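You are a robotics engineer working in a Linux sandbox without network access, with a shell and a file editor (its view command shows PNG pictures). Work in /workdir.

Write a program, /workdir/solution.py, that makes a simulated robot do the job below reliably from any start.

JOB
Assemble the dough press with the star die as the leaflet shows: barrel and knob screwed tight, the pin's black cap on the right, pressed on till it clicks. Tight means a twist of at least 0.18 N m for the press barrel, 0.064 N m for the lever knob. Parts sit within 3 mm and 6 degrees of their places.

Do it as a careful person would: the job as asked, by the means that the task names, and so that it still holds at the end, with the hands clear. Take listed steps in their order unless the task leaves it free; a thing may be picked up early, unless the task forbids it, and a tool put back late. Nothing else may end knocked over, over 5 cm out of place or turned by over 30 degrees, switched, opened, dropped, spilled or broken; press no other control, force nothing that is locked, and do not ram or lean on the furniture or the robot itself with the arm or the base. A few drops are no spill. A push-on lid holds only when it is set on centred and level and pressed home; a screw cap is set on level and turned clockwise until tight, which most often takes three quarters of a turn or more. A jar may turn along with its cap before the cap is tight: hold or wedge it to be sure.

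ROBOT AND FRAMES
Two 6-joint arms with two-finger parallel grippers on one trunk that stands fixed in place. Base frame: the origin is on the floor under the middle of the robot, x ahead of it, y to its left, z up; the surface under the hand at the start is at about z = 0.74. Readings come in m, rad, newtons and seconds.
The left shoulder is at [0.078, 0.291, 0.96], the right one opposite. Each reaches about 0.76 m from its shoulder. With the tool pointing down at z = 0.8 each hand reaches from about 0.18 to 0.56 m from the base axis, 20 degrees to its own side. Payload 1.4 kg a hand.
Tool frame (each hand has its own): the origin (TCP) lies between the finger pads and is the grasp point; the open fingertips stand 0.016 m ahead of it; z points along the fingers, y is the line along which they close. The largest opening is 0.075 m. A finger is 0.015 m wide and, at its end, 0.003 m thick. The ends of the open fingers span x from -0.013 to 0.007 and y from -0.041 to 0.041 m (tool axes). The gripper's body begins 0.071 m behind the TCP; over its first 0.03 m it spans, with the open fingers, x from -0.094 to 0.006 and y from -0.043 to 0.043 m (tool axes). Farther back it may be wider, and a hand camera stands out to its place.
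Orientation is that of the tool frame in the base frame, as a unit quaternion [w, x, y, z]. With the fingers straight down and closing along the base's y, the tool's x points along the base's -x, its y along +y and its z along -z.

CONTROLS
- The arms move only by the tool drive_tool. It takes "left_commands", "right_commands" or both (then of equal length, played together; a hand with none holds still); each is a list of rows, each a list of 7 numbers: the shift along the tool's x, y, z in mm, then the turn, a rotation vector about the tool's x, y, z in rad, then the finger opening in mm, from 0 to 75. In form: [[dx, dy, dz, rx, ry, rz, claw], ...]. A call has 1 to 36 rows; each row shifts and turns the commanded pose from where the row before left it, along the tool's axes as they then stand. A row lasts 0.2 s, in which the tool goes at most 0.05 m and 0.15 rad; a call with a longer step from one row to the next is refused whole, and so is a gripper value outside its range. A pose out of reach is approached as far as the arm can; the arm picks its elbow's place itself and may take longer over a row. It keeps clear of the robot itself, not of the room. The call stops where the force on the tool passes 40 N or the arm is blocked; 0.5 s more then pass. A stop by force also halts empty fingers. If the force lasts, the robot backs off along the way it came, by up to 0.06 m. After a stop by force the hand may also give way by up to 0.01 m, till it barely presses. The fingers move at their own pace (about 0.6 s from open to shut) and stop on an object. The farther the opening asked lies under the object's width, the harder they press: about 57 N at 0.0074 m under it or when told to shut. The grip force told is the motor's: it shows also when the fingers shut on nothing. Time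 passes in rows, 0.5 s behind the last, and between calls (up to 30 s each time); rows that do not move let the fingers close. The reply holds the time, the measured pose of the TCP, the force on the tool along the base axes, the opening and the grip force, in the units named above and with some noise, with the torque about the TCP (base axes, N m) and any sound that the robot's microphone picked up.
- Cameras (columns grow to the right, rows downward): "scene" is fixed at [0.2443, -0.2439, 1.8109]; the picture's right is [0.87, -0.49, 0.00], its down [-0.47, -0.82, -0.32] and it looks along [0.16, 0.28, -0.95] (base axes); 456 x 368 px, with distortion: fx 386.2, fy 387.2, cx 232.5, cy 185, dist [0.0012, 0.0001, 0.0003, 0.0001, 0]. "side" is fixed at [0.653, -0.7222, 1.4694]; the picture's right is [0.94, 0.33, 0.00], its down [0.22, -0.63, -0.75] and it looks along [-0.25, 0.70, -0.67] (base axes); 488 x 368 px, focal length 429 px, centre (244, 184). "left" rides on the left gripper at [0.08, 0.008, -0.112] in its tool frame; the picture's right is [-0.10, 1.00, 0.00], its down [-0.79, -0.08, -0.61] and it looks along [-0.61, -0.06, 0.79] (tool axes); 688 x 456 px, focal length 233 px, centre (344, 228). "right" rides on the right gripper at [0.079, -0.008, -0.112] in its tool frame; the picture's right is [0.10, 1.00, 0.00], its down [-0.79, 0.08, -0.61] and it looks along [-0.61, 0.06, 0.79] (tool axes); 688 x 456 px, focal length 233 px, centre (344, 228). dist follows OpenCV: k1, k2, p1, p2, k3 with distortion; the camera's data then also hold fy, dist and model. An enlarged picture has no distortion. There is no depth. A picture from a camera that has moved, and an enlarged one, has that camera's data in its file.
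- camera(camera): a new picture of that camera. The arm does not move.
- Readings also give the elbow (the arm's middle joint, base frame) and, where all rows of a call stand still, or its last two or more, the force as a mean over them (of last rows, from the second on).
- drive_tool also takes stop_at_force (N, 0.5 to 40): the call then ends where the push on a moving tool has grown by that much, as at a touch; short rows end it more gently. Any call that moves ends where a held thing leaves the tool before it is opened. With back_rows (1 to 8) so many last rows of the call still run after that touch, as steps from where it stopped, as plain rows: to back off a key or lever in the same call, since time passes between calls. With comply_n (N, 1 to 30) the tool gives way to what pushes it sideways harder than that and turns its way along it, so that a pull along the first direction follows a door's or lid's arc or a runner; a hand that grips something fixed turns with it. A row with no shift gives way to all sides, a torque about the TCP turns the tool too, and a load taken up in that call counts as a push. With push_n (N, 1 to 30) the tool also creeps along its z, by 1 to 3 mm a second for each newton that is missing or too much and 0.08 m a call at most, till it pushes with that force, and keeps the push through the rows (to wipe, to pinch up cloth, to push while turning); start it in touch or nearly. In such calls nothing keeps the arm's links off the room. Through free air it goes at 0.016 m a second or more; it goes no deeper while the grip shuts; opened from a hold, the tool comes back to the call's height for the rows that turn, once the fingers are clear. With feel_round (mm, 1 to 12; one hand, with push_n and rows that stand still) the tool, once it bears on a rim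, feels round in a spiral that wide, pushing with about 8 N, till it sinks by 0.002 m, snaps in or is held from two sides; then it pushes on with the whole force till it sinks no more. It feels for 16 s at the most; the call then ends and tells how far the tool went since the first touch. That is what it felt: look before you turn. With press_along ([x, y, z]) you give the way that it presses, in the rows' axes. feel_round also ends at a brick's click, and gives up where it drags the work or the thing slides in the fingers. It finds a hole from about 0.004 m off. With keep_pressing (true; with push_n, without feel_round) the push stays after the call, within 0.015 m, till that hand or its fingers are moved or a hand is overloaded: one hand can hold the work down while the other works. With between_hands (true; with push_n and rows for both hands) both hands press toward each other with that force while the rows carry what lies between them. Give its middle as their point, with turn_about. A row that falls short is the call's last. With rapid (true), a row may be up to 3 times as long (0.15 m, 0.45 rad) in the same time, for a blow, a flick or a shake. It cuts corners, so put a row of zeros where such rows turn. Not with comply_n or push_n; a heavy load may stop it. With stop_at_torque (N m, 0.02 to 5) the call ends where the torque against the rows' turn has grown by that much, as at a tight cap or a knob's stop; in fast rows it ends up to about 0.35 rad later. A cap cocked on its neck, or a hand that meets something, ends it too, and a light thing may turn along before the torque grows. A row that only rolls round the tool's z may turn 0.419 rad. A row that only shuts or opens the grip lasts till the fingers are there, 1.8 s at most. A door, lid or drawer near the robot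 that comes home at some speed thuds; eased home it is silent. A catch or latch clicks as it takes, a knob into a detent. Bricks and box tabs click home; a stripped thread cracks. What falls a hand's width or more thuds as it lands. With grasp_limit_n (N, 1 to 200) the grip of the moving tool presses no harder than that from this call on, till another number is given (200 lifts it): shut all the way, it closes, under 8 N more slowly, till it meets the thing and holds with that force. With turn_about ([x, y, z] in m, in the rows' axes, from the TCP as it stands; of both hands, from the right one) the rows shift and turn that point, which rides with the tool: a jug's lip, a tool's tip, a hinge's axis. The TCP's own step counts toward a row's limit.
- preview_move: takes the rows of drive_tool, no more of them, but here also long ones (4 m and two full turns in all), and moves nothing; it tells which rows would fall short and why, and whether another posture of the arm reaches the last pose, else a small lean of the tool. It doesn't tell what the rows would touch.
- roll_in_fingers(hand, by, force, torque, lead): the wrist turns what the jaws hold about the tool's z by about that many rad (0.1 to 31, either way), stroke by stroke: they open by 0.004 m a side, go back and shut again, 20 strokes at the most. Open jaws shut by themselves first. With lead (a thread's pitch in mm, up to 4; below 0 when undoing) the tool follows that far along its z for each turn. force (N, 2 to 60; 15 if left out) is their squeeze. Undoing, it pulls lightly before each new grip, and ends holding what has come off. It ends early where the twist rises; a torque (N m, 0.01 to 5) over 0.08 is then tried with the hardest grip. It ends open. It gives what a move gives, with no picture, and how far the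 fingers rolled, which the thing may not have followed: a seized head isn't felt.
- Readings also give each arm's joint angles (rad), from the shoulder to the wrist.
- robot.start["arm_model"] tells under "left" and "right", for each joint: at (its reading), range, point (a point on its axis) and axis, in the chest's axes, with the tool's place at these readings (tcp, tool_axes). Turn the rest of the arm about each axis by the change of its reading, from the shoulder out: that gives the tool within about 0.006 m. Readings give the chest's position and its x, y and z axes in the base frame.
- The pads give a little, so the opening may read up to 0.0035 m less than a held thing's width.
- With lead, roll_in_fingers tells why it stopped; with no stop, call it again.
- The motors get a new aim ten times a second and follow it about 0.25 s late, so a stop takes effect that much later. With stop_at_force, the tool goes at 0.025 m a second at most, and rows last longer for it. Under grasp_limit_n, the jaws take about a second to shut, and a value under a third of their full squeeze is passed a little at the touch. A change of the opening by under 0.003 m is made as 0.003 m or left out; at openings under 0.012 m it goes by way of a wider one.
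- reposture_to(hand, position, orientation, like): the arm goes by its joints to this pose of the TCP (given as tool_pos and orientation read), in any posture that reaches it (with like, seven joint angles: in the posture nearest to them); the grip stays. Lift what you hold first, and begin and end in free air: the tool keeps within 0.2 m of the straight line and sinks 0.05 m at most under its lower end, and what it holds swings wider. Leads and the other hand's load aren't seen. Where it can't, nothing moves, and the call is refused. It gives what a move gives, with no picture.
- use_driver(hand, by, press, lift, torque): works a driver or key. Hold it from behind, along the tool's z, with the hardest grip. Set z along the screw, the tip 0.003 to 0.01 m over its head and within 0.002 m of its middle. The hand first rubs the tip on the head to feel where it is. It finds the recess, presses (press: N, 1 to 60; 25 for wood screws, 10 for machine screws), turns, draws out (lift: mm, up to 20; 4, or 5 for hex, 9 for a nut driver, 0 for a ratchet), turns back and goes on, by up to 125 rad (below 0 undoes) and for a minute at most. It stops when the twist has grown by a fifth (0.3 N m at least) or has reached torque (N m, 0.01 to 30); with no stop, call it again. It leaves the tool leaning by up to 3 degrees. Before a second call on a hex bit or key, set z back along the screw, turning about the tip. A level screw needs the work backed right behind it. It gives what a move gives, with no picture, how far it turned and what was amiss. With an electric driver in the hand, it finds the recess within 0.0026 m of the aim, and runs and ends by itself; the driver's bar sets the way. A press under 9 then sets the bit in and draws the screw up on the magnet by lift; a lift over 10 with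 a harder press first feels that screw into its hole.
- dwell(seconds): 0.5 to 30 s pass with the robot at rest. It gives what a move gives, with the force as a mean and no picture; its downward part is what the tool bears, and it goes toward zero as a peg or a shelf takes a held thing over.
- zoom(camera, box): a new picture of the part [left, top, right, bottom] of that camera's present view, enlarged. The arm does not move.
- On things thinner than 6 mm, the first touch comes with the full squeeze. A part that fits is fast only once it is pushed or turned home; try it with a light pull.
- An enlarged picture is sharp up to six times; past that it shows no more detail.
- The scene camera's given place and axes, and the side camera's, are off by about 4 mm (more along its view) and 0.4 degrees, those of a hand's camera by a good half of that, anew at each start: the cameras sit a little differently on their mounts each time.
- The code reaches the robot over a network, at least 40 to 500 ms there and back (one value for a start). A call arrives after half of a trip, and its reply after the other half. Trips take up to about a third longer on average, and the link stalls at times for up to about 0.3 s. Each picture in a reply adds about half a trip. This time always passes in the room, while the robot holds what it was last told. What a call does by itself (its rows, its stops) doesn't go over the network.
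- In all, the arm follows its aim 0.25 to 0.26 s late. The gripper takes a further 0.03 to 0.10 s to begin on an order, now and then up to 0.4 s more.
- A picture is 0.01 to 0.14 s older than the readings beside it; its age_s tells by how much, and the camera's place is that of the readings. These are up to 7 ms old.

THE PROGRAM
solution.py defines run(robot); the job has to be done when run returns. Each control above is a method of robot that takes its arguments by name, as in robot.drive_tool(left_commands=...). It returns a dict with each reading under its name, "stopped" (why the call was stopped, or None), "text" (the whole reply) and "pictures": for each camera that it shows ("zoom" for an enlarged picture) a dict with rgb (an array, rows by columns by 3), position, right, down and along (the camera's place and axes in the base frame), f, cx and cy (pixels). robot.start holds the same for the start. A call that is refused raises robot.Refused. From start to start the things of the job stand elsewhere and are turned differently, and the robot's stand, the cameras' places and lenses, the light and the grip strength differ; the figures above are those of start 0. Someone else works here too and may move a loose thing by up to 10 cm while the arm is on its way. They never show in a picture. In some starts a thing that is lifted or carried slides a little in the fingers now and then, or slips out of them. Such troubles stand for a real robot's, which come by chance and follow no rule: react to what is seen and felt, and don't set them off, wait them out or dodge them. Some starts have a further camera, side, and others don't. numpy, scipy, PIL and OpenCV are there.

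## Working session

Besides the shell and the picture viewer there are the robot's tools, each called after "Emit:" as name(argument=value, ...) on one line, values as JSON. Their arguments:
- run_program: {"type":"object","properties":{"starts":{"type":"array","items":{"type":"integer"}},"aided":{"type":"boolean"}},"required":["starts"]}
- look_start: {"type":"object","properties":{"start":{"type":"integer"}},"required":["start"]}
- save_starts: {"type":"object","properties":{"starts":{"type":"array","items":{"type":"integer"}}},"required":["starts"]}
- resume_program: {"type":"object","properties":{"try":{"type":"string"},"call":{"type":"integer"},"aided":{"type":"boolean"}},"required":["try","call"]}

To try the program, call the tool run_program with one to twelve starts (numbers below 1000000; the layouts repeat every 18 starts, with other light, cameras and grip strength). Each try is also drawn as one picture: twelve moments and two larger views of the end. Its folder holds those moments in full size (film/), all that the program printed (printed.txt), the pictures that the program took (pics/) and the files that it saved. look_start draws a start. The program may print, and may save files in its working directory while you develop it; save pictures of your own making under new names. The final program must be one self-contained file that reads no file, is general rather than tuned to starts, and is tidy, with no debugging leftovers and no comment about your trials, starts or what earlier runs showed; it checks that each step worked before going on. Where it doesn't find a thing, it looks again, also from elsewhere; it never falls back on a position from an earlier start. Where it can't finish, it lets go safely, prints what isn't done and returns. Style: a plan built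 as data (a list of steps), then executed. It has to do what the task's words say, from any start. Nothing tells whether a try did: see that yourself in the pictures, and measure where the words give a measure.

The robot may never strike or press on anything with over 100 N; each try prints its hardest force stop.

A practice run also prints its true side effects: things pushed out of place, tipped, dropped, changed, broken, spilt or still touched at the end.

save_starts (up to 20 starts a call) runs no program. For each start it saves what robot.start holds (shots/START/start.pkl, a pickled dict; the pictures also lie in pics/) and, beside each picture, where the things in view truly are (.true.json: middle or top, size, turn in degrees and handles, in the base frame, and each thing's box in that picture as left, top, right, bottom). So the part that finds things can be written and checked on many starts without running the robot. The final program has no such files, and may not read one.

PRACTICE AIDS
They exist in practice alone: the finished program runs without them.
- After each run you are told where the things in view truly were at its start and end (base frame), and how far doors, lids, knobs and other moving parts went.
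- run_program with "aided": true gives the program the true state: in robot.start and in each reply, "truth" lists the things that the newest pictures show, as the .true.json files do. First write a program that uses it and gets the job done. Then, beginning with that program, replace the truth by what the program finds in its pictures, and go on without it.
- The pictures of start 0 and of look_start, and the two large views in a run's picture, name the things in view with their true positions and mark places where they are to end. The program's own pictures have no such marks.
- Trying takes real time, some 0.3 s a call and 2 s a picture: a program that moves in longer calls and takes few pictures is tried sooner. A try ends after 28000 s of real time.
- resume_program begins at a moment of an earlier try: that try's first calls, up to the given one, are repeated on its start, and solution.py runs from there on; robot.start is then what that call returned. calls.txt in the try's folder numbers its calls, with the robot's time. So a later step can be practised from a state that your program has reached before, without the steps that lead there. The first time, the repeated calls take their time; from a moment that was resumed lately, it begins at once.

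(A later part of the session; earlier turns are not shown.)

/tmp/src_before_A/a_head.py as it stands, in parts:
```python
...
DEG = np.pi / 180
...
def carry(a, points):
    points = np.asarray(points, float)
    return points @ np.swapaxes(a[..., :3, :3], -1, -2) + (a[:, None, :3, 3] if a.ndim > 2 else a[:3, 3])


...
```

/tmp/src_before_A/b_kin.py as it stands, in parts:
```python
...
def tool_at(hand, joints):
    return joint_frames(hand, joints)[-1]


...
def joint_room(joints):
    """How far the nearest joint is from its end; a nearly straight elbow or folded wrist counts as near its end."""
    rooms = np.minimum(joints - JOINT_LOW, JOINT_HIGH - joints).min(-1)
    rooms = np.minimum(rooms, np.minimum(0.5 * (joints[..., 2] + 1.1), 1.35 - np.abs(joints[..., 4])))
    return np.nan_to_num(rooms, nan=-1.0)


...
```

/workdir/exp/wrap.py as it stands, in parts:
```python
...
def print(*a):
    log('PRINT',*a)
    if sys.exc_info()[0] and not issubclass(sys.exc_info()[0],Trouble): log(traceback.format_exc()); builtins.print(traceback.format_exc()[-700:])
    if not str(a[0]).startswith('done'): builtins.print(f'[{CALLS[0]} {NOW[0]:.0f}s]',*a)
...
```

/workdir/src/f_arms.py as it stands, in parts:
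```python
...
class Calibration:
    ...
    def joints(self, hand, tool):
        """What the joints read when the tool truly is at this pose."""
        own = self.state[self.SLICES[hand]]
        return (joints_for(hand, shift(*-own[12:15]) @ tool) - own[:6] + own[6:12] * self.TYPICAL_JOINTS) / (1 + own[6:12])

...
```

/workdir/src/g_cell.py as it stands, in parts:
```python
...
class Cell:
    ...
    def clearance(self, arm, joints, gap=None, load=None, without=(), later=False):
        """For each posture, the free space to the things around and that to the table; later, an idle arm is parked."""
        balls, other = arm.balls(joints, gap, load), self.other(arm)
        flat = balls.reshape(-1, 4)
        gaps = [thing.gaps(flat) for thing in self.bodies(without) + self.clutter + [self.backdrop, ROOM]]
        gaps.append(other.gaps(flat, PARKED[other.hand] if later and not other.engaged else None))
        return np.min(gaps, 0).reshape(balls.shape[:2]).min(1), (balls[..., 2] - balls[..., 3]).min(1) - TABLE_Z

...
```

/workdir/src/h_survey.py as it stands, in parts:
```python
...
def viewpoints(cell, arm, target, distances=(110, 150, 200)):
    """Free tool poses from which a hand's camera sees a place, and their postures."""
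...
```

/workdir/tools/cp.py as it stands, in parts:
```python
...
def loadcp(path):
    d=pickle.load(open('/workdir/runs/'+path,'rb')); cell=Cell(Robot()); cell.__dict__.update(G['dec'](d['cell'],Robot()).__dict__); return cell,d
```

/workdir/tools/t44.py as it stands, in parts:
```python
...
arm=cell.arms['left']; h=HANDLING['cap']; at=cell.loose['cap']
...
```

```bash
cd /workdir; sed -n '84,88p;121,125p' runs/047_start70/calls.txt | cut -c1-600; cat src/h_survey.py | sed -n 1,300p
```

```text
84 129.3 s drive_tool
85 129.4 s zoom
86 131.9 s drive_tool
87 133.1 s drive_tool
88 134.4 s drive_tool
121 197.2 s drive_tool
122 197.3 s zoom
123 199.9 s drive_tool
124 201.2 s drive_tool
125 202.4 s drive_tool


# ---------------------------------------------------------------- finding things

GRID = np.stack(np.meshgrid(np.arange(150.0, 901, 5), np.arange(-480.0, 481, 5), [TABLE_Z], indexing="ij"), -1)[:, :, 0]


def on_grid(values, places):
    """The values of the grid's cells at some places, or 0 beyond it."""
    cells = ((places[..., :2] - GRID[0, 0, :2])[..., ::-1] / 5).astype(np.float32)
    found = cv2.remap(values.astype(np.float32), cells.reshape(len(cells), -1, 2), None, cv2.INTER_LINEAR)
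    return found.reshape(places.shape[:-1])


def disc(radius):
    return cv2.getStructuringElement(cv2.MORPH_ELLIPSE, (2 * radius + 1,) * 2)


class Backdrop:
    """The boards that lean back behind the work: for each y of the grid, the x at which they meet the table."""

    def __init__(self):
        self.foot = np.full(GRID.shape[1], GRID[-1, 0, 0])

    def beyond(self, points):
        return points[..., 0] - np.interp(points[..., 1], GRID[0, :, 1], self.foot)

    def gaps(self, balls):
        return np.minimum(0.82 * (0.7 * (balls[:, 2] - TABLE_Z) - self.beyond(balls)) - balls[:, 3], ROOMY)


class Scan:
    """A whole view from one camera, in which things are sought."""

    def __init__(self, cell, arm=None):
        self.cell, self.arm = cell, arm
        self.view = cell.look(arm) if arm else cell.picture("scene")
        self.features = self.view.features(cv2.GaussianBlur(self.view.rgb, (0, 0), 0.6))
        self.open = np.ones(self.features.shape[:2], np.uint8)
        for hider in (other for other in cell.arms.values() if other is not arm):
            balls = hider.balls(hider.joints, load=hider.load)[0]
            depths = (balls[:, :3] - self.view.eye) @ self.view.at[:3, 2]
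            for pixel, radius, depth in zip(self.view.pixels(balls[:, :3]), balls[:, 3], depths):
                if depth > 60:
                    cv2.circle(self.open, tuple(pixel.astype(int).tolist()), int(self.view.f[0] * (radius + 10) / depth), 0, -1)
        if arm:
            self.open[self.covered([Body(hand_shapes(arm.gap), arm.tool)], 4)] = 0
        self.bare, self.within = self.table_top()

    def covered(self, bodies, margin, paints=PAINTS):
        """The pixels that those shapes of some bodies cover which have one of these paints."""
        mask = np.zeros_like(self.open)
        for body, shape in ((body, shape) for body in bodies for shape in body.shapes if shape.paint in paints):
            points = carry(body.at, shape.balls()[:, :3] if isinstance(shape, Turned) else shape.corners)
            cv2.fillConvexPoly(mask, cv2.convexHull(self.view.pixels(points).clip(-3000, 3000).round().astype(np.int32)), 1)
        return cv2.dilate(mask, disc(margin)) > 0

    def like(self, paint):
        return likeness(self.features, PAINT_VALUES[PAINT_INDEX[paint]], 0.55).astype(np.float32)

    def from_above(self, image):
        return cv2.remap(image.astype(np.float32), self.view.pixels(GRID).astype(np.float32), None, cv2.INTER_LINEAR) > 0.5

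    def table_top(self):
        """The cells of the grid that show bare table, and those that lie within its edges."""
        red, blue, light = np.moveaxis(self.features, -1, 0)
        neutral = (blue - red > -0.14) & (np.maximum(np.abs(red), np.abs(blue)) < 0.22)
        bare = self.from_above(neutral & (light > -0.7) & (self.open > 0))
        _, labels, stats, _ = cv2.connectedComponentsWithStats(cv2.erode(bare.astype(np.uint8), disc(3)))
        points = np.argwhere((labels > 0) & (stats[labels, cv2.CC_STAT_AREA] > 300))[:, ::-1]
        within = np.zeros(bare.shape, np.uint8)
        if len(points):
            cv2.fillConvexPoly(within, cv2.convexHull(points.astype(np.int32)), 1)
        return bare, cv2.dilate(within, disc(2)) > 0

    def map_backdrop(self):
        shown = self.from_above(self.open * ~self.covered(self.cell.bodies(), 2))
        pale = self.from_above(self.like("white")) & ~self.bare & shown & (GRID[..., 0] > 560) & (GRID[..., 1] < 300)
        board = cv2.morphologyEx(cv2.morphologyEx(pale.astype(np.uint8), cv2.MORPH_OPEN, disc(1)), cv2.MORPH_CLOSE, disc(2))
        _, labels, stats, _ = cv2.connectedComponentsWithStats(board)
        board = (stats[labels, cv2.CC_STAT_AREA] > 500) & (labels > 0)
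        foot = np.where(board, GRID[..., 0], GRID[-1, 0, 0]).min(0)
        self.cell.backdrop.foot = minimum_filter1d(median_filter(foot, 15), 17) - 3

    def map_clutter(self):
        """Takes whatever else stands on the table for a prism as high as the parts are."""
        cell = self.cell
        shown = self.from_above(self.open * ~self.covered(cell.bodies(), 3))
        occupied = shown & self.within & ~self.bare & (cell.backdrop.beyond(GRID) < -10)
        count, labels = cv2.connectedComponents(cv2.morphologyEx(occupied.astype(np.uint8), cv2.MORPH_OPEN, disc(3)))
        outlines = [GRID[cv2.dilate((labels == label).astype(np.uint8), disc(2)) > 0] for label in range(1, count)]
        cell.clutter = [Body([Convex("white", np.r_[points, points + 66 * EZ])], np.eye(4))
                        for points in (points[ConvexHull(points[:, :2]).vertices] for points in outlines)]
        edged = np.pad((self.within & self.from_above(self.open)).astype(np.uint8), 1)
        cell.inland = np.maximum(cell.inland, 5 * cv2.distanceTransform(edged, cv2.DIST_L2, 5)[1:-1, 1:-1])

    def patches(self, name, like):
        """The pixels in the middle of the likeliest patches of a thing's paint."""
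        size = np.ptp(telltale(name).corners, axis=0)[:2].prod() ** 0.5
        blur = max(0.3 * size * self.view.f[0] / (self.view.eye[2] - TABLE_Z), 1.0)
        heap = cv2.GaussianBlur(like, (0, 0), blur) - 0.7 * cv2.GaussianBlur(like, (0, 0), 2.5 * blur)
        peaks = np.argwhere((heap == cv2.dilate(heap, disc(int(2 * blur)))) & (heap > max(0.06, 0.3 * heap.max())))
        return peaks[np.argsort(-heap[tuple(peaks.T)])[:4], ::-1]

    def match(self, body, paint, like, others):
        """Slides a body over the table to where its paint best covers a patch; returns how well, and the pose."""
        pixels = self.view.pixels(body.corners())
        middle, step = (pixels.min(0) + pixels.max(0)) / 2, max(np.ptp(pixels, axis=0).max() / 30, 0.7)
        grid = middle + step * np.stack(np.meshgrid(*[np.arange(-32, 33)] * 2), -1)
        _, number, paints = self.view.cast([body] + others, grid[14:-14, 14:-14].reshape(-1, 2))
        mask = ((number >= 0) & (number < len(body.shapes)) & (paints == PAINT_INDEX[paint])).reshape(37, 37).astype(np.float32)
        patch = cv2.remap(like, grid.astype(np.float32), None, cv2.INTER_LINEAR)
        merits = cv2.matchTemplate(patch, 1.8 * mask - 0.8 * cv2.dilate(mask, disc(3)), cv2.TM_CCORR) / max(mask.sum(), 20)
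        best = np.array(np.unravel_index(merits.argmax(), merits.shape))[::-1] - 14
        a, b = self.view.at_height([middle, middle + step * best], body.corners()[:, 2].mean())
        return merits.max(), shift(*b - a) @ body.at

    def support(self, pixel, height):
        """The pose of the spot, on the table or on the stand's base, under a point that is seen at some height."""
        x, y, _ = place = self.view.at_height(pixel, TABLE_Z + BASE_TOP + height)
        if self.cell.knows("stand") and (np.abs(carry(invert(self.cell.stand), place)[:2]) < BASE_HALF).all():
            return on_table(x, y) @ shift(z=BASE_TOP)
        return on_table(*self.view.at_height(pixel, TABLE_Z + height)[:2])

    def guesses(self, name):
        """Poses that a thing may have, the likeliest first."""
        cell, paint = self.cell, telltale(name).paint
        others = cell.bodies([name] + ([] if cell.knows("stand") else ["stand", *cell.mounted]))
        alike = [other for other, value in PAINTS.items() if likeness(np.array(value), PAINT_VALUES[PAINT_INDEX[paint]]) > 0.2]
        like = self.like(paint) * self.open * ~self.covered(others, 1, alike)
        places = self.view.at_height(np.stack(np.meshgrid(*map(np.arange, self.view.size)), -1), TABLE_Z + 15)
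        like *= on_grid((self.within | (cell.inland > 0)).astype(np.float32), places) * (cell.backdrop.beyond(places) < 5)
        pixels, found = self.patches(name, like), []
        if name == "block" and "pin" in cell.loose:
            pixels = np.r_[pixels, [self.view.pixels(carry(cell.loose["pin"], (0, 0, 17)))]]
        for pixel, rest in itertools.product(pixels, RESTS[name] + TOPPLED.get(name, []) * (name in cell.familiar)):
            middle = middle_of(name, rest)
            spot = self.support(pixel, middle[2])
            yaws = [0] if is_round(name, rest) else np.arange(0, 90 if name == "block" else 360, 15) * DEG
            tried = [self.match(showing(name, spot @ turn(EZ, yaw) @ shift(*-middle[:2]) @ rest), paint, like, others) for yaw in yaws]
            merits = np.array([merit for merit, _ in tried])
            found += [tried[i] for i in np.flatnonzero(merits == maximum_filter1d(merits, 7, mode="wrap"))]
        mirages = [at for seen, at in cell.mirages if seen == name and not self.arm]
        found = [(merit, at) for merit, at in found if not any(is_near(name, at, mirage) for mirage in mirages)]
        least = max([0.2] + [0.6 * merit for merit, _ in found])
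        return [at for merit, at in sorted(found, key=lambda pair: -pair[0])[:14] if merit > least]

    def locate(self, name):
        """The pose of a thing, made out in enlarged views of its likeliest places, or None."""
        cell, best, view = self.cell, None, None
        riders = cell.mounted if name == "stand" else {}
        for at in self.guesses(name):
            body = showing(name, at)
            if view is None or not view.inside(view.pixels(body.corners())).all():
                view = cell.look(self.arm, [body], 30) if self.arm else cell.picture("scene", self.view, around([body], 30), 5.0)
            others = cell.hiding([name, *riders]) + [Body(SHAPES[rider], at @ seat) for rider, seat in riders.items()]
            fit = Fit([view], body, on_its_support(body, 4.0, 6.0), others)
            if fit.good and fit.merit > 0.42 and (best is None or fit.merit > best.merit):
                best = fit
        return best and best.at

    def presence(self, name):
        """From 0 to 1: how well a loose thing still shows in its place; 1 if that place is hidden."""
        body = showing(name, self.cell.loose[name])
        if not self.view.inside(self.view.pixels(body.corners().mean(0))) or not self.open[self.covered([body], 0)].all():
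            return 1.0
        cover, shown = self.view.cover(body, self.cell.bodies([name]))
        return cover if shown > 0.6 else 1.0

    def update(self, wary=False):
        """Seeks whatever is unknown or has left its place; if wary, also what may have shifted."""
        cell = self.cell
        for name, presence in [(name, self.presence(name)) for name in cell.loose]:
            if presence < 0.2:
                del cell.loose[name]
            elif wary and presence < 0.7 and (at := self.locate(name)) is not None and not is_near(name, at, cell.loose[name]):
                cell.loose[name] = at
                cell.unsure.add(name)
        for name in RESTS:
            at = None if cell.knows(name) or (cell.lost_stand and name != "stand") else self.locate(name)
            if at is not None and name == "stand":
                cell.calibration.set_stand(at, 5.0)
                cell.lost_stand = False
            elif at is not None:
                cell.loose[name] = at
                (cell.unsure if name in cell.familiar else cell.familiar).add(name)


def middle_of(name, at):
    return carry(at, telltale(name).corners.mean(0))


def is_near(name, a, b):
    return np.linalg.norm(middle_of(name, a) - middle_of(name, b)) < 14


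def viewpoints(cell, arm, target, distances=(110, 150, 200)):
    """Free tool poses from which a hand's camera sees a place, and their postures."""
    heading = np.arctan2(target[1] - 300 * SIDES[arm.hand], target[0] - 60)
    choices = itertools.product(range(-45, 46, 15), range(0, 51, 10), (-20, 0, 20), distances)
    tools = np.array([shift(*target) @ down(heading + yaw * DEG, pitch * DEG, lean * DEG) @ shift(20, 0, -distance)
                      for yaw, pitch, lean, distance in choices])
    joints = arm.joints_for(tools)
    tools = tools[(joint_room(joints) > 0.15) & (np.abs(np.nan_to_num(joints[:, 5])) < 1.3)]
    if len(tools):
        tools = tools[np.minimum(*cell.clearance(arm, arm.joints_for(tools), later=True)) > 24]
    return tools, arm.joints_for(tools)


LOOKOUTS = [(380, 60), (400, 260), (560, 130)]


def overview(cell, wary=False):
    """Takes in the scene camera's view, with the hands out of its way."""
    for arm in sorted(cell.arms.values(), key=lambda arm: not arm.part):
        with suppress(Trouble):
            cell.rest(arm, PARKED if arm.part else TUCKED)
    scan = Scan(cell)
    if not cell.inland.any():
        scan.map_backdrop()
    scan.update(wary)
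    if cell.knows("stand") and not any(arm.part for arm in cell.arms.values()):
        scan.map_backdrop()
        scan.map_clutter()


def survey(cell, wanted):
    """Finds everything with the scene camera; the hands' cameras go on to seek those wanted things that it misses."""
    overview(cell, wary=True)
    for (x, y), arm in itertools.product(LOOKOUTS, cell.arms.values()):
        if arm.part or all(map(cell.knows, wanted)):
            continue
        tools, joints = viewpoints(cell, arm, (x, y * SIDES[arm.hand], TABLE_Z + 90), (170, 220))
        high = tools[:, 2, 3] > TABLE_Z + POST_TOP + 40
        if high.any():
            with suppress(Trouble):  # Another lookout may serve.
                cell.travel(arm, tools[high][np.argmax(joint_room(joints[high]) + cell.random.normal(0, 0.1, high.sum()))])
            Scan(cell, arm).update()
            overview(cell)
    missing = [name for name in wanted if not cell.knows(name)]
    if missing:
        cell.mirages.clear()
        raise Trouble("not found: " + ", ".join(missing))


HOLES = {"cap": [UPRIGHT], "knob": [UPRIGHT], "barrel": [],
         "lever": [shift(8 * side, 72, 11) @ turn(EY, -90 * DEG * side) for side in (1, -1)]}


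def hole_evidence(view, at, others):
    """Positive if a view shows a dark hole that leads along a pose's z, negative if it should but does not."""
    facing = at[:3, 2] @ unit(at[:3, 3] - view.eye)
    hole, rim = (view.pixels(carry(at, np.concatenate([along_circle(r, 1.0)[0] for r in radii]))) for radii in ((1.5, 2.7), (7,)))
    if facing < 0.2 or not view.inside(rim).all() or view.cast(others, hole)[0].min() < np.linalg.norm(at[:3, 3] - view.eye):
        return 0.0
    inner, outer = (colour_features(view.sample(pixels[None])[0])[:, 2] for pixels in (hole, rim))
    return (np.clip((np.percentile(outer, 30) - inner.mean()) / 0.2, 0, 2) - 0.7) * min(2 * facing, 1)


def stud_evidence(view, at, others):
    """Positive if a view shows the stud of a lever at this pose, negative if it should but does not."""
    bar, stud = (Body([shape], at) for shape in SHAPES["lever"])
    fit = Fit([view], stud, freedom(0.7, 0), others + [bar], search=False)
    return (2 * fit.support - 0.8) * min(fit.count / 15, 1)


def rate_poses(cell, view, name, poses, likeliest):
    """Marks for the poses that a loose part may have; the view's own offset is found with the likeliest."""
    body, others = Body(SHAPES[name], likeliest), cell.hiding([name])
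    offset = shift(*middle_of(name, Fit([view], body, on_its_support(body, 6.0, 2.0), others).at) - middle_of(name, likeliest))
    bodies = [Body(SHAPES[name], offset @ at) for at in poses]
    fits = [Fit([view], body, on_its_support(body, 3.0, 4.0), others, search=False) for body in bodies]
    return np.array([fit.support + 0.3 * sum(hole_evidence(view, fit.at @ hole, others) for hole in HOLES[name])
                     + 0.3 * (name == "lever" and stud_evidence(view, fit.at, others)) for fit in fits])


def examine(cell, name):
    """Makes out from several sides how a part lies that may have toppled."""
    found, rests = cell.loose[name], RESTS[name] + TOPPLED[name]
    spot, middle = found @ invert(nearest_rest(name, found)), middle_of(name, found)
    turnings = 30 if name in ("cap", "knob") else 2
    poses = [spot @ turn(EZ, 2 * np.pi * i / turnings) @ rest
             for rest in rests for i in range(1 if is_round(name, rest) else turnings)]
    marks, sights = 0.1 * (np.arange(len(poses)) == 0), [EZ]
    for _ in range(4):
        choices = [(arm, tool) for arm in cell.arms.values() if not arm.part for tool in viewpoints(cell, arm, middle, (70, 110))[0]]
        if not choices:
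            raise Trouble(f"no way to look at the {name}")
        ways = unit([(tool @ arm.mount)[:3, 3] - middle for arm, tool in choices])
        index = np.argmax(cdist(ways, sights).min(1) + np.abs(ways @ found[:3, 2]) + cell.random.normal(0, 0.03, len(ways)))
        cell.travel(*choices[index])
        sights.append(ways[index])
        marks = marks + rate_poses(cell, cell.look(choices[index][0], [Body(SHAPES[name], found)], 25), name, poses, found)
        found = poses[marks.argmax()]
    cell.loose[name] = found
    if found[2, 2] > 0.99:
        cell.unsure.discard(name)
```

```bash
cd /workdir; cat src/m_plan.py src/j_handle.py; cat tools/cp.py; cat tools/dev.sh
```

```text
# ---------------------------------------------------------------- the plan

def clear_hands(cell):
    for arm in cell.arms.values():
        cell.rest(arm, PARKED)


def find_parts(cell):
    if not all(map(cell.knows, RESTS)):
        Scan(cell).update()
    if not all(map(cell.knows, SEATS)):
        survey(cell, ["stand", *SEATS])


# What each step does, the part that it fits, and how.
PLAN = [
    ("find the stand", None, survey, dict(wanted=["stand"])),
    ("measure the hands against the stand", None, calibrate, {}),
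    ("find the parts", None, find_parts, {}),
    ("set the stand where both hands reach it", None, place_stand, {}),
    ("slide the dish under the shelf", "dish", slide_dish, {}),
    ("lay the star die on the neck", "die", drop_in, dict(name="die", clear=8, depth=6.5, hover=23)),
    ("set the barrel on the neck", "barrel", drop_in, dict(name="barrel", clear=12.2, rest=6.8)),
    ("screw the barrel tight", "barrel", screw_tight, dict(name="barrel")),
    ("put the piston in the barrel", "piston", drop_in, dict(name="piston", clear=51, depth=8, hover=18, beyond=-2)),
    ("lay the lever in the slot", "lever", lay_lever, {}),
    ("push the pin in from the left", "pin", insert_pin, {}),
    ("press the cap on from the right till it clicks", "cap", press_cap, {}),
    ("set the knob on the stud", "knob", start_knob, {}),
    ("screw the knob tight", "knob", screw_tight, dict(name="knob")),
    ("centre the lever", "lever", centre_lever, {}),
    ("push the pin's head home", "pin", seat_pin, {}),
    ("see that the dish is still at its stop", "dish", slide_dish, {}),
    ("take the hands clear", None, clear_hands, {}),
]
TRIES = 7


def get_free(cell):
    """Takes both hands out of the work; a part that is still in the fingers stays there."""
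    for arm in cell.arms.values():
        if arm.part and not holds_width(arm, HANDLING[arm.part].widths[arm.hold]):
            arm.part, arm.load = None, None
        try:
            cell.relax(arm)
            withdraw(cell, arm)
        except Trouble as trouble:
            print(f"while withdrawing: {trouble}")


def give_up(cell):
    for cell.troubles in range(3):
        try:
            get_free(cell)
            empty_hands(cell)
            return clear_hands(cell)
        except Exception as trouble:
            print(f"while letting go: {trouble}")


def recover(cell, trouble):
    get_free(cell)
    survey(cell, ["stand"])
    if isinstance(trouble, NoWay):
        make_room(cell, trouble.plan)
        return
    if cell.troubles in (2, 4):
        empty_hands(cell)
    if cell.mounted and cell.troubles % 2:
        place_stand(cell, bearable=5.0)


def undone(cell, step):
    """The steps before this one whose part has come off again or is in doubt."""
    return [i for i, (_, part, _, _) in enumerate(PLAN[:step]) if part and (part not in cell.mounted or part in cell.doubted)]


def run(robot):
    cell, troubles, todo, setback = Cell(robot), [0] * len(PLAN), list(range(len(PLAN))), None
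    while todo and troubles[todo[0]] < TRIES:
        cell.troubles = troubles[todo[0]]
        try:
            if setback:
                recover(cell, setback)
                todo = sorted({*undone(cell, todo[0]), *todo})
            words, part, action, options = PLAN[todo[0]]
            action(cell, **options)
            print(f"done: {words}")
            cell.doubted.discard(part)
            todo, setback = todo[1:], None
        except Exception as trouble:  # Be it a Trouble, a refused call or a fault in the reckoning, the step is tried anew.
            print(f"trouble with '{PLAN[todo[0]][0]}': {trouble}")
            troubles[todo[0]] += 1
            todo, setback = sorted({*undone(cell, todo[0]), *todo}), trouble
    if todo:
        give_up(cell)
        print("not done: " + "; ".join(PLAN[i][0] for i in todo))


# ---------------------------------------------------------------- taking parts and putting them down

def approach(cell, arm, tool):
    """Travels to a pose near the work, to which the hand will also withdraw."""
    cell.travel(arm, tool)
    arm.exit = tool[:3, 3]


def withdraw(cell, arm):
    """Gets a hand free of the work; the fingers open unless they carry a part."""
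    if not arm.part and arm.claw != arm.opening:
        before = arm.gap
        cell.set_claw(arm, arm.opening)
        if before < arm.gap < arm.opening - 3:  # They are wedged in something, which they would take along.
            arm.opening = (before + arm.gap) / 2 + 1
            cell.set_claw(arm, arm.opening)
    place, arm.exit = arm.exit, None
    if place is not None:
        cell.move(arm, arm.line(pose(arm.tool[:3, :3], place), 12))


def let_go(cell, arm, opening):
    cell.relax(arm)
    arm.part, arm.load, arm.opening = None, None, opening
    withdraw(cell, arm)


def holds_width(arm, width):
    return abs(arm.gap - width + 1) < 4.5


def straddle(cell, arm, tool):
    """Leads the open fingers round a thing: first into its middle plane, then along that."""
    before = backed(tool, (arm.tool - tool)[:3, 3])
    if np.linalg.norm((before - tool)[:3, 3]) > 12 and np.linalg.norm((before - arm.tool)[:3, 3]) > 3:
        cell.settle(arm, before, 3.0)
    cell.settle(arm, tool)


def close_on(cell, arm, name, relative, see, squeeze=None):
    """Leads the open fingers onto a thing and shuts them; see tells its pose, which is checked again at the last."""
    handling, at = HANDLING[name], see()
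    for _ in range(3):
        straddle(cell, arm, at @ relative)
        at = see()
        if np.linalg.norm((at @ relative - arm.tool)[:3, 3]) < 3:
            break
    if np.linalg.norm((at @ relative - arm.tool)[:3, 3]) > 6:
        raise Trouble(f"the fingers do not get round the {name}")
    arm.opening = arm.claw
    cell.set_claw(arm, 0.0, grasp_limit_n=squeeze or handling.squeeze)
    if not holds_width(arm, handling.widths).any():
        raise Trouble(f"the fingers missed the {name}")
    return at


def take_on(arm, name, hold, at, relative):
    """Notes that the fingers, meant to be at a pose relative to a thing, have shut on it and drawn it to their middle."""
    held = invert(arm.tool) @ at
    arm.part, arm.hold, arm.load = name, hold, Body(SHAPES[name], shift(y=-(held @ relative)[1, 3]) @ held)


def check_load(cell, arm, may_be_hidden=False):
    if not holds_width(arm, HANDLING[arm.part].widths[arm.hold]) or not (cell.see_load(arm) or may_be_hidden):
        raise Trouble(f"the {arm.part} is not seen in the fingers")


def pick(cell, haul):
    arm, name, handling = haul.arm, haul.name, HANDLING[haul.name]
    relative = invert(cell.loose[name]) @ haul.start
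    arm.claw = arm.opening = haul.gap
    approach(cell, arm, backed(haul.start, handling.lift * EZ))
    take_on(arm, name, haul.hold, close_on(cell, arm, name, relative, lambda: cell.see_loose(arm, name)), relative)
    del cell.loose[name]
    arm.exit = None
    cell.move(arm, arm.line(shift(z=handling.lift) @ arm.tool, 5 if name == "pin" else 12))
    check_load(cell, arm)


def upright_on(at, target):
    """A round part's pose moved onto a target with the least turning."""
    return pose(swing(at[:3, 2], target[:3, 2])[:3, :3] @ at[:3, :3], target[:3, 3])


def tool_for(arm, target):
    """The tool pose that brings the held part to a pose."""
    if arm.part != "lever":
        target = upright_on(arm.tool @ arm.load.at, target)
    return target @ invert(arm.load.at)


def put_down(cell, haul):
    arm, name = haul.arm, haul.name
    approach(cell, arm, backed(haul.end, HOVER * EZ))
    cell.see_load(arm)
    tool = tool_for(arm, haul.rest.at)
    if np.linalg.norm(rotvec(invert(haul.end) @ tool)) > 20 * DEG:  # The part has turned farther than the hand has room to.
        tool = shift(z=max(TABLE_Z - carry(haul.end, arm.load.corners())[:, 2].min(), 0)) @ haul.end
    cell.settle(arm, shift(z=4) @ tool, within=2)
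    cell.glide(arm, shift(z=-1.5) @ tool, 2, free=False)
    cell.loose[name] = haul.rest.settled
    let_go(cell, arm, HANDLING[name].wide)
    with suppress(Trouble):  # One that has rolled off is sought again when it is needed.
        cell.see_loose(arm, name)


def find(cell, name):
    """Makes sure that a part's place is known, and notes what else has been moved."""
    if not cell.holder(name):
        Scan(cell).update()
    if not cell.knows(name) or not cell.knows("stand"):
        survey(cell, ["stand", name])
    if name in cell.unsure and name in TOPPLED and name in cell.loose:
        examine(cell, name)


def set_aside(cell, name):
    find(cell, name)
    haul = planned(f"put the {name} aside", lambda: plan_haul(cell, name) or plan_haul(cell, name, rests=PROPPED.get(name)))
    if not cell.holder(name):
        pick(cell, haul)
    put_down(cell, haul)


def empty_hands(cell):
    """Puts down what the hands hold, as far as there is a way to."""
    for arm in cell.arms.values():
        if arm.part:
            with suppress(NoWay):
                set_aside(cell, arm.part)


def fetch(cell, name, seat, back, **options):
    """Brings a part to where it stands back from its seat (both in the stand's frame); returns the arm that has it."""
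    def plan():
        return plan_haul(cell, name, stances_at_stand(cell, name, seat, back, HANDLING[name].slack, without=[name], **options))

    for _ in range(5):
        find(cell, name)
        haul = planned(f"take the {name}", plan)
        arm = haul.arm
        allowed_for = arm.part and is_askew(arm)
        if not arm.part:
            pick(cell, haul)
            if is_askew(arm):
                continue
        if haul.rest:
            put_down(cell, haul)
            continue
        approach(cell, arm, shift(*cell.stand[:3, :3] @ back) @ haul.end)
        check_load(cell, arm)
        if allowed_for or not is_askew(arm):
            return arm
    raise Trouble(f"the {name} could not be fetched")


def align(cell, arm, seat):
    """Brings the held part to a pose in the stand's frame by sight; returns the stand's pose as this hand sees it."""
    for _ in range(4):
        stand = cell.see_stand(arm)
        check_load(cell, arm)
        goal = tool_for(arm, stand @ seat)
        if np.linalg.norm(carry(arm.tool - goal, arm.tip)) < 4:
            break
        cell.settle(arm, goal, 2.0, arm.tip)
    return stand
# load a checkpoint into the offline harness
from fake import *
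import re
src=open('/workdir/exp/wrap.py').read()
exec(src[src.index('def dec('):src.index('def save(')],G)
def loadcp(path):
    d=pickle.load(open('/workdir/runs/'+path,'rb')); cell=Cell(Robot()); cell.__dict__.update(G['dec'](d['cell'],Robot()).__dict__); return cell,d
#!/bin/bash
# dev.sh LAST [checkpoint]
cd /workdir; r=None; [ -n "$2" ] && r="'/workdir/runs/$2'"
echo "LAST=$1; RESUME=$r" > /tmp/opts.py
python3 tools/build.py /tmp/opts.py exp/wrap.py && cd /tmp && python3 -c "import sys; sys.path.insert(0,'/workdir'); sys.dont_write_bytecode=True; import solution"
```

```bash
cd /workdir; cat > tools/t50.py <<'EOF'
from cp import *
np.set_printoptions(precision=3,suppress=True,linewidth=200)
for n in (34,51,86,123):
    cell,d=loadcp(f'047_start70/tp_{n}.pkl')
    print(n,d.keys())
    for h,a in cell.arms.items():
        print(' ',h,a.joints,a.aim,joint_room(a.joints), a.readings)
    s=cell.calibration.state
    print('  L',s[:6]/DEG,s[6:12],s[12:18],s[18:21]/DEG); s=s[21:]
    print('  R',s[:6]/DEG,s[6:12],s[12:18],s[18:21]/DEG, s[21:])
EOF
tools/py t50.py; cat exp/wrap.py
```

```text
34 dict_keys(['cell', 'calls', 'step', 'truth'])
  left [ 0.177 -0.304  0.379  1.409 -0.015  0.178] [ 0.183 -0.311  0.385  1.416 -0.009  0.172] 0.12707486579335825 [-0.178, -0.304, 0.0, 1.95, 1.41, 1.557, -0.178]
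  right [ 0.953  1.012 -0.882  1.035 -0.752  0.874] [ 0.956  1.036 -0.917  1.061 -0.76   0.888] 0.10914924990672392 [0.953, 1.012, 0.0, 0.689, 1.035, 2.323, 0.874]
  L [ 0.181 -0.12   0.229  1.046  0.797  5.814] [ 0.003 -0.001  0.003  0.001  0.004 -0.007] [-0.509 -2.7    0.476 -2.329 -0.99  -1.005] [ 0.093 -0.084  0.088]
  R [ 1.008 -0.425  0.15  -3.625 -0.382  3.193] [-0.006  0.004 -0.006  0.003  0.005  0.004] [-16.035  -0.751  -1.358   1.275  -0.843  -0.004] [-0.085 -0.028 -0.024] [605.397  82.847  -0.017]
51 dict_keys(['cell', 'calls', 'step', 'truth'])
  left [ 0.176 -0.307  0.378  1.412 -0.015  0.176] [ 0.183 -0.311  0.385  1.416 -0.009  0.172] 0.1240650298959034 [-0.176, -0.307, 0.0, 1.95, 1.412, 1.555, -0.176]
  right [ 0.952  1.023 -0.904  1.043 -0.75   0.873] [ 0.957  1.039 -0.922  1.062 -0.759  0.887] 0.09780045918053076 [0.951, 1.023, 0.0, 0.667, 1.044, 2.321, 0.873]
  L [ 0.263 -0.104  0.181  1.125  0.743  5.838] [ 0.002  0.002  0.003 -0.001  0.006 -0.006] [ 0.302 -3.359  0.548 -2.572 -1.325 -1.271] [ 0.125 -0.118  0.07 ]
  R [ 0.971 -0.418  0.156 -3.609 -0.493  3.272] [-0.005  0.005 -0.006  0.002  0.005  0.003] [-15.783  -1.088  -1.292   1.361  -0.848  -0.082] [-0.082 -0.016 -0.018] [605.712  82.938  -0.017]
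86 dict_keys(['cell', 'calls', 'step', 'truth'])
  left [ 0.054  0.87  -0.765  1.211 -0.747  0.632] [ 0.062  0.891 -0.785  1.227 -0.762  0.629] 0.16742193987342402 [-0.054, 0.871, 0.0, 0.806, 1.211, 0.824, -0.632]
  right [ 0.459  0.414  0.252  0.057  0.325 -0.752] [ 0.459  0.414  0.252  0.057  0.325 -0.752] 0.6760919245042599 [0.459, 0.414, 0.0, 1.822, 0.056, 1.246, -0.752]
  L [ 0.038 -0.068  0.33   1.031  0.944  5.511] [ 0.001 -0.005  0.003  0.002  0.009 -0.   ] [-2.162 -5.914  0.175 -1.657  0.176  0.809] [0.009 0.028 0.151]
  R [ 0.455 -0.105 -0.634 -3.098 -0.484  3.021] [-0.008 -0.004 -0.005  0.012  0.002  0.001] [-21.845  -5.586  -2.808   4.205  -0.713   1.47 ] [-0.079  0.285  0.106] [605.07   78.179  -0.016]
123 dict_keys(['cell', 'calls', 'step', 'truth'])
  left [ 0.166 -0.325  0.389  1.396 -0.001  0.175] [ 0.183 -0.311  0.367  1.416 -0.009  0.172] 0.13998593808539805 [-0.166, -0.325, 0.0, 1.96, 1.396, 1.569, -0.175]
  right [ 0.318  0.577 -0.009  0.309  0.618 -1.054] [ 0.318  0.577 -0.009  0.309  0.618 -1.054] 0.5455149988511535 [0.318, 0.578, 0.0, 1.562, 0.309, 0.953, -1.054]
  L [ 0.211 -0.034  0.205  0.973  0.757  5.793] [ 0.003 -0.002  0.003  0.     0.004 -0.007] [-1.408 -5.936  0.373 -2.349 -0.6   -0.228] [ 0.082 -0.049  0.117]
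  R [ 0.587 -0.165 -0.562 -3.187 -0.532  3.059] [-0.009 -0.004 -0.007  0.012 -0.    -0.   ] [-21.429  -5.623  -2.498   4.196  -0.795   1.326] [-0.061  0.23   0.063] [605.054  78.199  -0.017]
import pickle, time, os, sys, traceback, builtins
from PIL import Image
np.set_printoptions(precision=2,suppress=True,linewidth=200)
LOG=open('log.txt','w')
NOW=[0.0]; CALLS=[0]; TRUTH={}; NPIC=[0]; CPU0=time.process_time()
def log(*a): builtins.print(f'[{CALLS[0]} {NOW[0]:.0f}s]',*a,file=LOG,flush=True)
def print(*a):
    log('PRINT',*a)
    if sys.exc_info()[0] and not issubclass(sys.exc_info()[0],Trouble): log(traceback.format_exc()); builtins.print(traceback.format_exc()[-700:])
    if not str(a[0]).startswith('done'): builtins.print(f'[{CALLS[0]} {NOW[0]:.0f}s]',*a)
def v6(v): return (np.array(v)*[1,1,1,1/DEG,1/DEG,1/DEG]).round(1)
NAMES={'stand':'press stand','dish':'catch dish','die':'star die','barrel':'press barrel','piston':'press piston','lever':'press lever','block':'pin block','cap':'pin cap','knob':'lever knob','pin':'pivot pin','noodle die':'noodle die'}
class Spy:
    def __init__(s,r):
        s.r=r; s.start=r.start; s.Refused=r.Refused; s.take(r.start)
    def take(s,rep):
        if 'time_s' in rep: NOW[0]=rep['time_s']
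        for t in rep.get('truth') or []:
            old=TRUTH.get(t['name']); TRUTH[t['name']]=t
            if old and 'centre' in t:
                d=1000*np.linalg.norm(np.subtract(t['centre'],old['centre'])); held=[NAMES.get(a.part) for a in CELL[0].arms.values()] if CELL else []
                if d>4 and t['name'] not in held: log('  TRUE-MOVE',t['name'],f'{d:.0f} mm to',(1000*np.array(t['centre'])).round(),'tilt',t.get('tilt'))
    def __getattr__(s,n):
        f=getattr(s.r,n)
        def call(**k):
            CALLS[0]+=1; rep=f(**k); s.take(rep)
            if rep.get('stopped'): log('STOP',n,rep['stopped'][:140])
            for line in rep.get('text','').split('\n'):
                if n not in('camera','zoom') and not line.startswith(('left','right','time','chest','truth','stopped in','stops so far')) and line.strip(): log('  text:',line[:200])
            if n=='drive_tool':
                builtins.print(CALLS[0],{x:y for x,y in k.items() if 'commands' not in x},*[f"{h} n{len(k[h+'_commands'])} claw {k[h+'_commands'][-1][6]:.0f} pos {1000*np.array(rep[h+'_tool_pos'])} F {np.array(rep[h+'_force'])} T {np.array(rep[h+'_torque'])} gap {1000*rep[h+'_finger_gap']:.1f} grip {rep[h+'_grasp_force']}" for h in SIDES if h+'_commands' in k],file=MOVES,flush=True)
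            return rep
        return call
MOVES=open('moves.txt','w'); CELL=[]
def draw(view,body,others):
    im=view.rgb.clip(0,255).astype(np.uint8)
    o=Outline(view,body,list(others),4,4.0)
    if len(o.points):
        g,m=o.nearest(np.zeros(len(o.points)),1.5)
        for p,mm,w in zip(o.pixels,m,o.worth):
            cv2.circle(im,tuple(np.rint(p*16).astype(int)),14,((0,255,0) if w==1 else (0,255,255)) if mm>0.25 else (255,0,255),-1,cv2.LINE_AA,4)
    return im
os.makedirs('fits',exist_ok=True); NFIT=[0]
def shape_name(shapes):
    for n,sh in SHAPES.items():
        if sh is shapes: return n
        if len(shapes)==1 and shapes[0] is sh[-1]: return n+'-'
        if len(shapes)==1 and shapes[0] is sh[0]: return n+'+'
    return ('hand',float(shapes[-2].corners[:,1].min()*2))
_fit=Fit.__init__
def fit_init(s,views,body,modes,others=(),*a,**k):
    _fit(s,views,body,modes,others,*a,**k)
    name=shape_name(body.shapes); NFIT[0]+=1; tag=f'{NFIT[0]:04d}_{name}'.replace(' ','_')
    log('     fit',tag,'ok ' if s.good else 'BAD',f'sup {s.support:.2f} cov {s.cover:.2f} n {s.count} f {views[0].f[0]:.0f}','moved',v6(step_between(body.at,s.at)),'sd',v6(np.sqrt(np.diag(s.remaining))),sys._getframe(1).f_code.co_name)
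    v=views[0]
    pickle.dump(dict(call=getattr(v,'call',None),at=v.at,f=v.f,centre=v.centre,table=v.table,name=name,guess=body.at,modes=modes,result=s.at,others=[(shape_name(o.shapes),o.at) for o in others]),open(f'fits/{tag}.pkl','wb'))
Fit.__init__=fit_init
_picture=Cell.picture
def picture(s,*a,**k):
    v=_picture(s,*a,**k); v.call=CALLS[0]; return v
Cell.picture=picture; BASE=[0]
def brief(x):
    if isinstance(x,Arm): return x.hand
    if isinstance(x,(str,int,bool)) or x is None: return str(x)
    if isinstance(x,(float,np.floating)): return f'{x:.2f}'
    if isinstance(x,np.ndarray): return str(v6(np.r_[x[:3,3],rotvec(x)])) if x.shape==(4,4) else str(x.round(1)) if x.size<7 else '..'
    if isinstance(x,tuple): return '('+', '.join(map(brief,x))+')'
    if isinstance(x,Haul): return f'<{x.name} {x.arm.hand} hold {x.hold} mark {x.mark:.2f} rest {None if x.rest is None else (x.rest.at[:3,3].round(),round(np.degrees(np.arccos(x.rest.at[2,2]))))}>'
    return '' if isinstance(x,Cell) else '..'
DEPTH=[0]
def trace(name,args=True):
    f=globals()[name]
    def g(*a,**k):
        DEPTH[0]+=1
        try: r=f(*a,**k)
        finally: DEPTH[0]-=1
        extra=''
        if name in('slide','wiggle'): extra='off '+str(carry(invert(a[2])@a[1].tool,a[1].tip).round(1))
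        if name=='stroke': extra=f'T {a[1].torque} angle {r[0]/DEG:.0f}'
        log(' '*DEPTH[0],name,*[brief(x) for x in a if not(isinstance(x,np.ndarray) and x.shape==(4,4))],'->',brief(r),extra); return r
    globals()[name]=g
for _n in TRACED if 'TRACED' in globals() else 'plan_haul pick put_down carry_stand start_cap squeeze survey enter bottom slide wiggle inspect nudge hold_post advance_pin touch_pin stroke_plan stroke see_threaded look_from make_room examine'.split():
    if _n in globals(): trace(_n)
_ca=Cell.check_arrival
def ca(s,arm,goal,*a):
    d=arm.aim-arm.joints; off=np.linalg.norm((tool_at(arm.hand,goal)-tool_at(arm.hand,arm.joints))[:3,3])
    builtins.print('ARR',CALLS[0],sys._getframe(2).f_code.co_name,f'{off:.1f}',file=MOVES)
    if np.abs(d).max()>0.04 or off>11: log('  LAG',arm.hand,f'off {off:.0f}',(1000*d).round(),(1000*arm.lag.state.T).round().tolist(),sys._getframe(2).f_code.co_name)
    return _ca(s,arm,goal,*a)
Cell.check_arrival=ca
_tr=Trouble.__init__
def tr_init(s,*a):
    _tr(s,*a); log('TROUBLE',a[0],'<'.join(f.name for f in traceback.extract_stack()[-2::-1] if f.name not in('g','step','run','planned') and f.name[0] not in '_<'))
    if CELL: save(CELL[0],-1,'tp')
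Trouble.__init__=tr_init
def enc(x):
    if isinstance(x,Spy): return ('spy',)
    if isinstance(x,Calibration) and enc.cal: return ('cal',)
    if isinstance(x,list) and x and any(x is s for s in SHAPES.values()): return ('shapes',shape_name(x))
    if type(x).__name__ in globals() and type(x).__module__==Cell.__module__:
        if isinstance(x,Calibration): enc.cal=True
        return ('obj',type(x).__name__,{k:enc(v) for k,v in vars(x).items()})
    if isinstance(x,dict): return ('dict',{k:enc(v) for k,v in x.items()})
    if isinstance(x,list): return ('list',[enc(v) for v in x])
    return ('raw',x)
def dec(t,spy):
    if t[0]=='spy': return spy
    if t[0]=='cal': return dec.cal
    if t[0]=='shapes': return SHAPES[t[1]]
    if t[0]=='dict': return {k:dec(v,spy) for k,v in t[1].items()}
    if t[0]=='list': return [dec(v,spy) for v in t[1]]
    if t[0]=='raw': return t[1]
    c=globals()[t[1]]; o=c.__new__(c)
    if t[1]=='Calibration': dec.cal=o
    o.__dict__.update({k:dec(v,spy) for k,v in t[2].items()}); return o
def save(cell,i,tag='cp'):
    enc.cal=False
    pickle.dump(dict(cell=enc(cell),calls=CALLS[0],step=i,truth=TRUTH),open(f'{tag}_{CALLS[0]}.pkl','wb'))
def true_report(cell):
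    s=TRUTH.get('press stand')
    if not s: return
    S=on_table(*1000*np.array(s['centre'][:2]),s['yaw']*DEG)
    log('  true stand',placing(S)*[1,1,1/DEG],'believed',placing(cell.stand)*[1,1,1/DEG],*[f"{n} {carry(invert(S),1000*np.array(TRUTH[NAMES[n]]['centre'])).round(1)}" for n in list(cell.mounted)[-2:] if NAMES[n] in TRUTH])
_run=run
def run(robot):
    spy=Spy(robot); skip=set(); _Cell=Cell.__init__
    if RESUME:
        d=pickle.load(open(RESUME,'rb')); spy.start=pickle.load(open(os.path.dirname(RESUME)+'/start.pkl','rb')); CALLS[0]=d['calls']; TRUTH.update(d['truth']); skip=set(range(d['step']))
    pickle.dump(spy.start,open('start.pkl','wb'))
    def init(s,r):
        _Cell(s,r); CELL.append(s)
        if RESUME: s.__dict__.update(dec(d['cell'],spy).__dict__)
    Cell.__init__=init
    for i,entry in enumerate(PLAN):
        def step(cell,i=i,action=entry[2],**o):
            if i in skip or i>LAST and i<len(PLAN)-1: return skip.discard(i)
            log('STEP',i,PLAN[i][0],f'cpu {time.process_time()-CPU0:.0f}'); save(cell,i)
            action(cell,**o); true_report(cell)
        PLAN[i]=(*entry[:2],step,*entry[3:])
    try: _run(spy)
    except Exception:
        log(traceback.format_exc()); builtins.print(traceback.format_exc()[-900:])
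    builtins.print('end',CALLS[0],f'{NOW[0]:.0f}s cpu {time.process_time()-CPU0:.0f}')
```

```bash
cd /workdir; cat > tools/t50.py <<'EOF'
from cp import *
np.set_printoptions(precision=3,suppress=True,linewidth=200)
for n,p in ((86,(588.9,-82.7,915.9)),(123,(587.5,-82.1,914.2))):
    cell,d=loadcp(f'047_start70/tp_{n}.pkl'); arm=cell.arms['right']
    tools,j=viewpoints(cell,arm,carry(cell.stand,(0,10,70)))
    dd=np.linalg.norm(tool_at('right',j)[:,:3,3]-p,axis=1)
    print(n,len(j),'now',arm.joints, cell.clearance(arm,arm.joints[None]))
    for i in np.argsort(dd)[:3]: print(dd[i],j[i],joint_room(j[i]))
    print(cell.backdrop.foot[::8])
EOF
tools/py t50.py; grep -l "blocked" runs/*/log.txt; grep -h -B1 "arm was blocked" runs/*/log.txt | grep -E "TROUBLE" | cut -c1-220; ls runs/047_start70/pics | sed -n 1,60p | tr '\n' ' '
```

```text
86 86 now [ 0.459  0.414  0.252  0.057  0.325 -0.752] (array([25.]), array([157.798]))
41.56523419253176 [ 0.318  0.604 -0.062  0.359  0.617 -1.053] 0.5190735919999784
45.50606545046062 [ 0.317  0.682 -0.266  0.542  0.602 -0.655] 0.416968051253311
52.05699599599431 [ 0.275  0.702 -0.233  0.474  0.669 -0.239] 0.4334309738075127
[897. 897. 897. 897. 822. 717. 717. 717. 722. 722. 722. 722. 727. 727. 727. 732. 732. 747. 872. 897. 897. 897. 897. 897. 897.]
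123 86 now [ 0.318  0.577 -0.009  0.309  0.618 -1.054] (array([25.]), array([149.809]))
39.692407433442334 [ 0.316  0.603 -0.06   0.358  0.619 -1.054] 0.5201616032742092
43.70073443677368 [ 0.315  0.682 -0.264  0.541  0.604 -0.657] 0.41809535459623426
50.196395536862475 [ 0.273  0.701 -0.231  0.473  0.671 -0.24 ] 0.43454971244718854
[897. 897. 897. 897. 832. 717. 717. 717. 722. 722. 722. 722. 727. 727. 727. 732. 732. 747. 872. 897. 897. 897. 897. 897. 897.]
runs/030_start5/log.txt
runs/038_start14/log.txt
runs/038_start17/log.txt
runs/047_start70/log.txt
[86 132s] TROUBLE the right arm was stopped: stopped in row 6 (right hand): the arm was blocked; the commanded pose is now the measured one move<go<travel<measure_hand<calibrate
[123 200s] TROUBLE the right arm was stopped: stopped in row 6 (right hand): the arm was blocked; the commanded pose is now the measured one move<go<travel<measure_hand<calibrate
000_left.json 000_left.png 000_right.json 000_right.png 000_scene.json 000_scene.png 000_side.json 000_side.png 006_scene.json 006_scene.png 007_zoom.json 007_zoom.png 008_zoom.json 008_zoom.png 009_zoom.json 009_zoom.png 010_zoom.json 010_zoom.png 011_zoom.json 011_zoom.png 012_zoom.json 012_zoom.png 013_zoom.json 013_zoom.png 014_zoom.json 014_zoom.png 015_zoom.json 015_zoom.png 016_zoom.json 016_zoom.png 017_zoom.json 017_zoom.png 018_zoom.json 018_zoom.png 019_zoom.json 019_zoom.png 020_zoom.json 020_zoom.png 021_zoom.json 021_zoom.png 022_zoom.json 022_zoom.png 023_zoom.json 023_zoom.png 025_zoom.json 025_zoom.png 027_zoom.json 027_zoom.png 030_zoom.json 030_zoom.png 032_zoom.json 032_zoom.png 035_zoom.json 035_zoom.png 039_zoom.json 039_zoom.png 045_scene.json 045_scene.png 046_zoom.json 046_zoom.png 
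```

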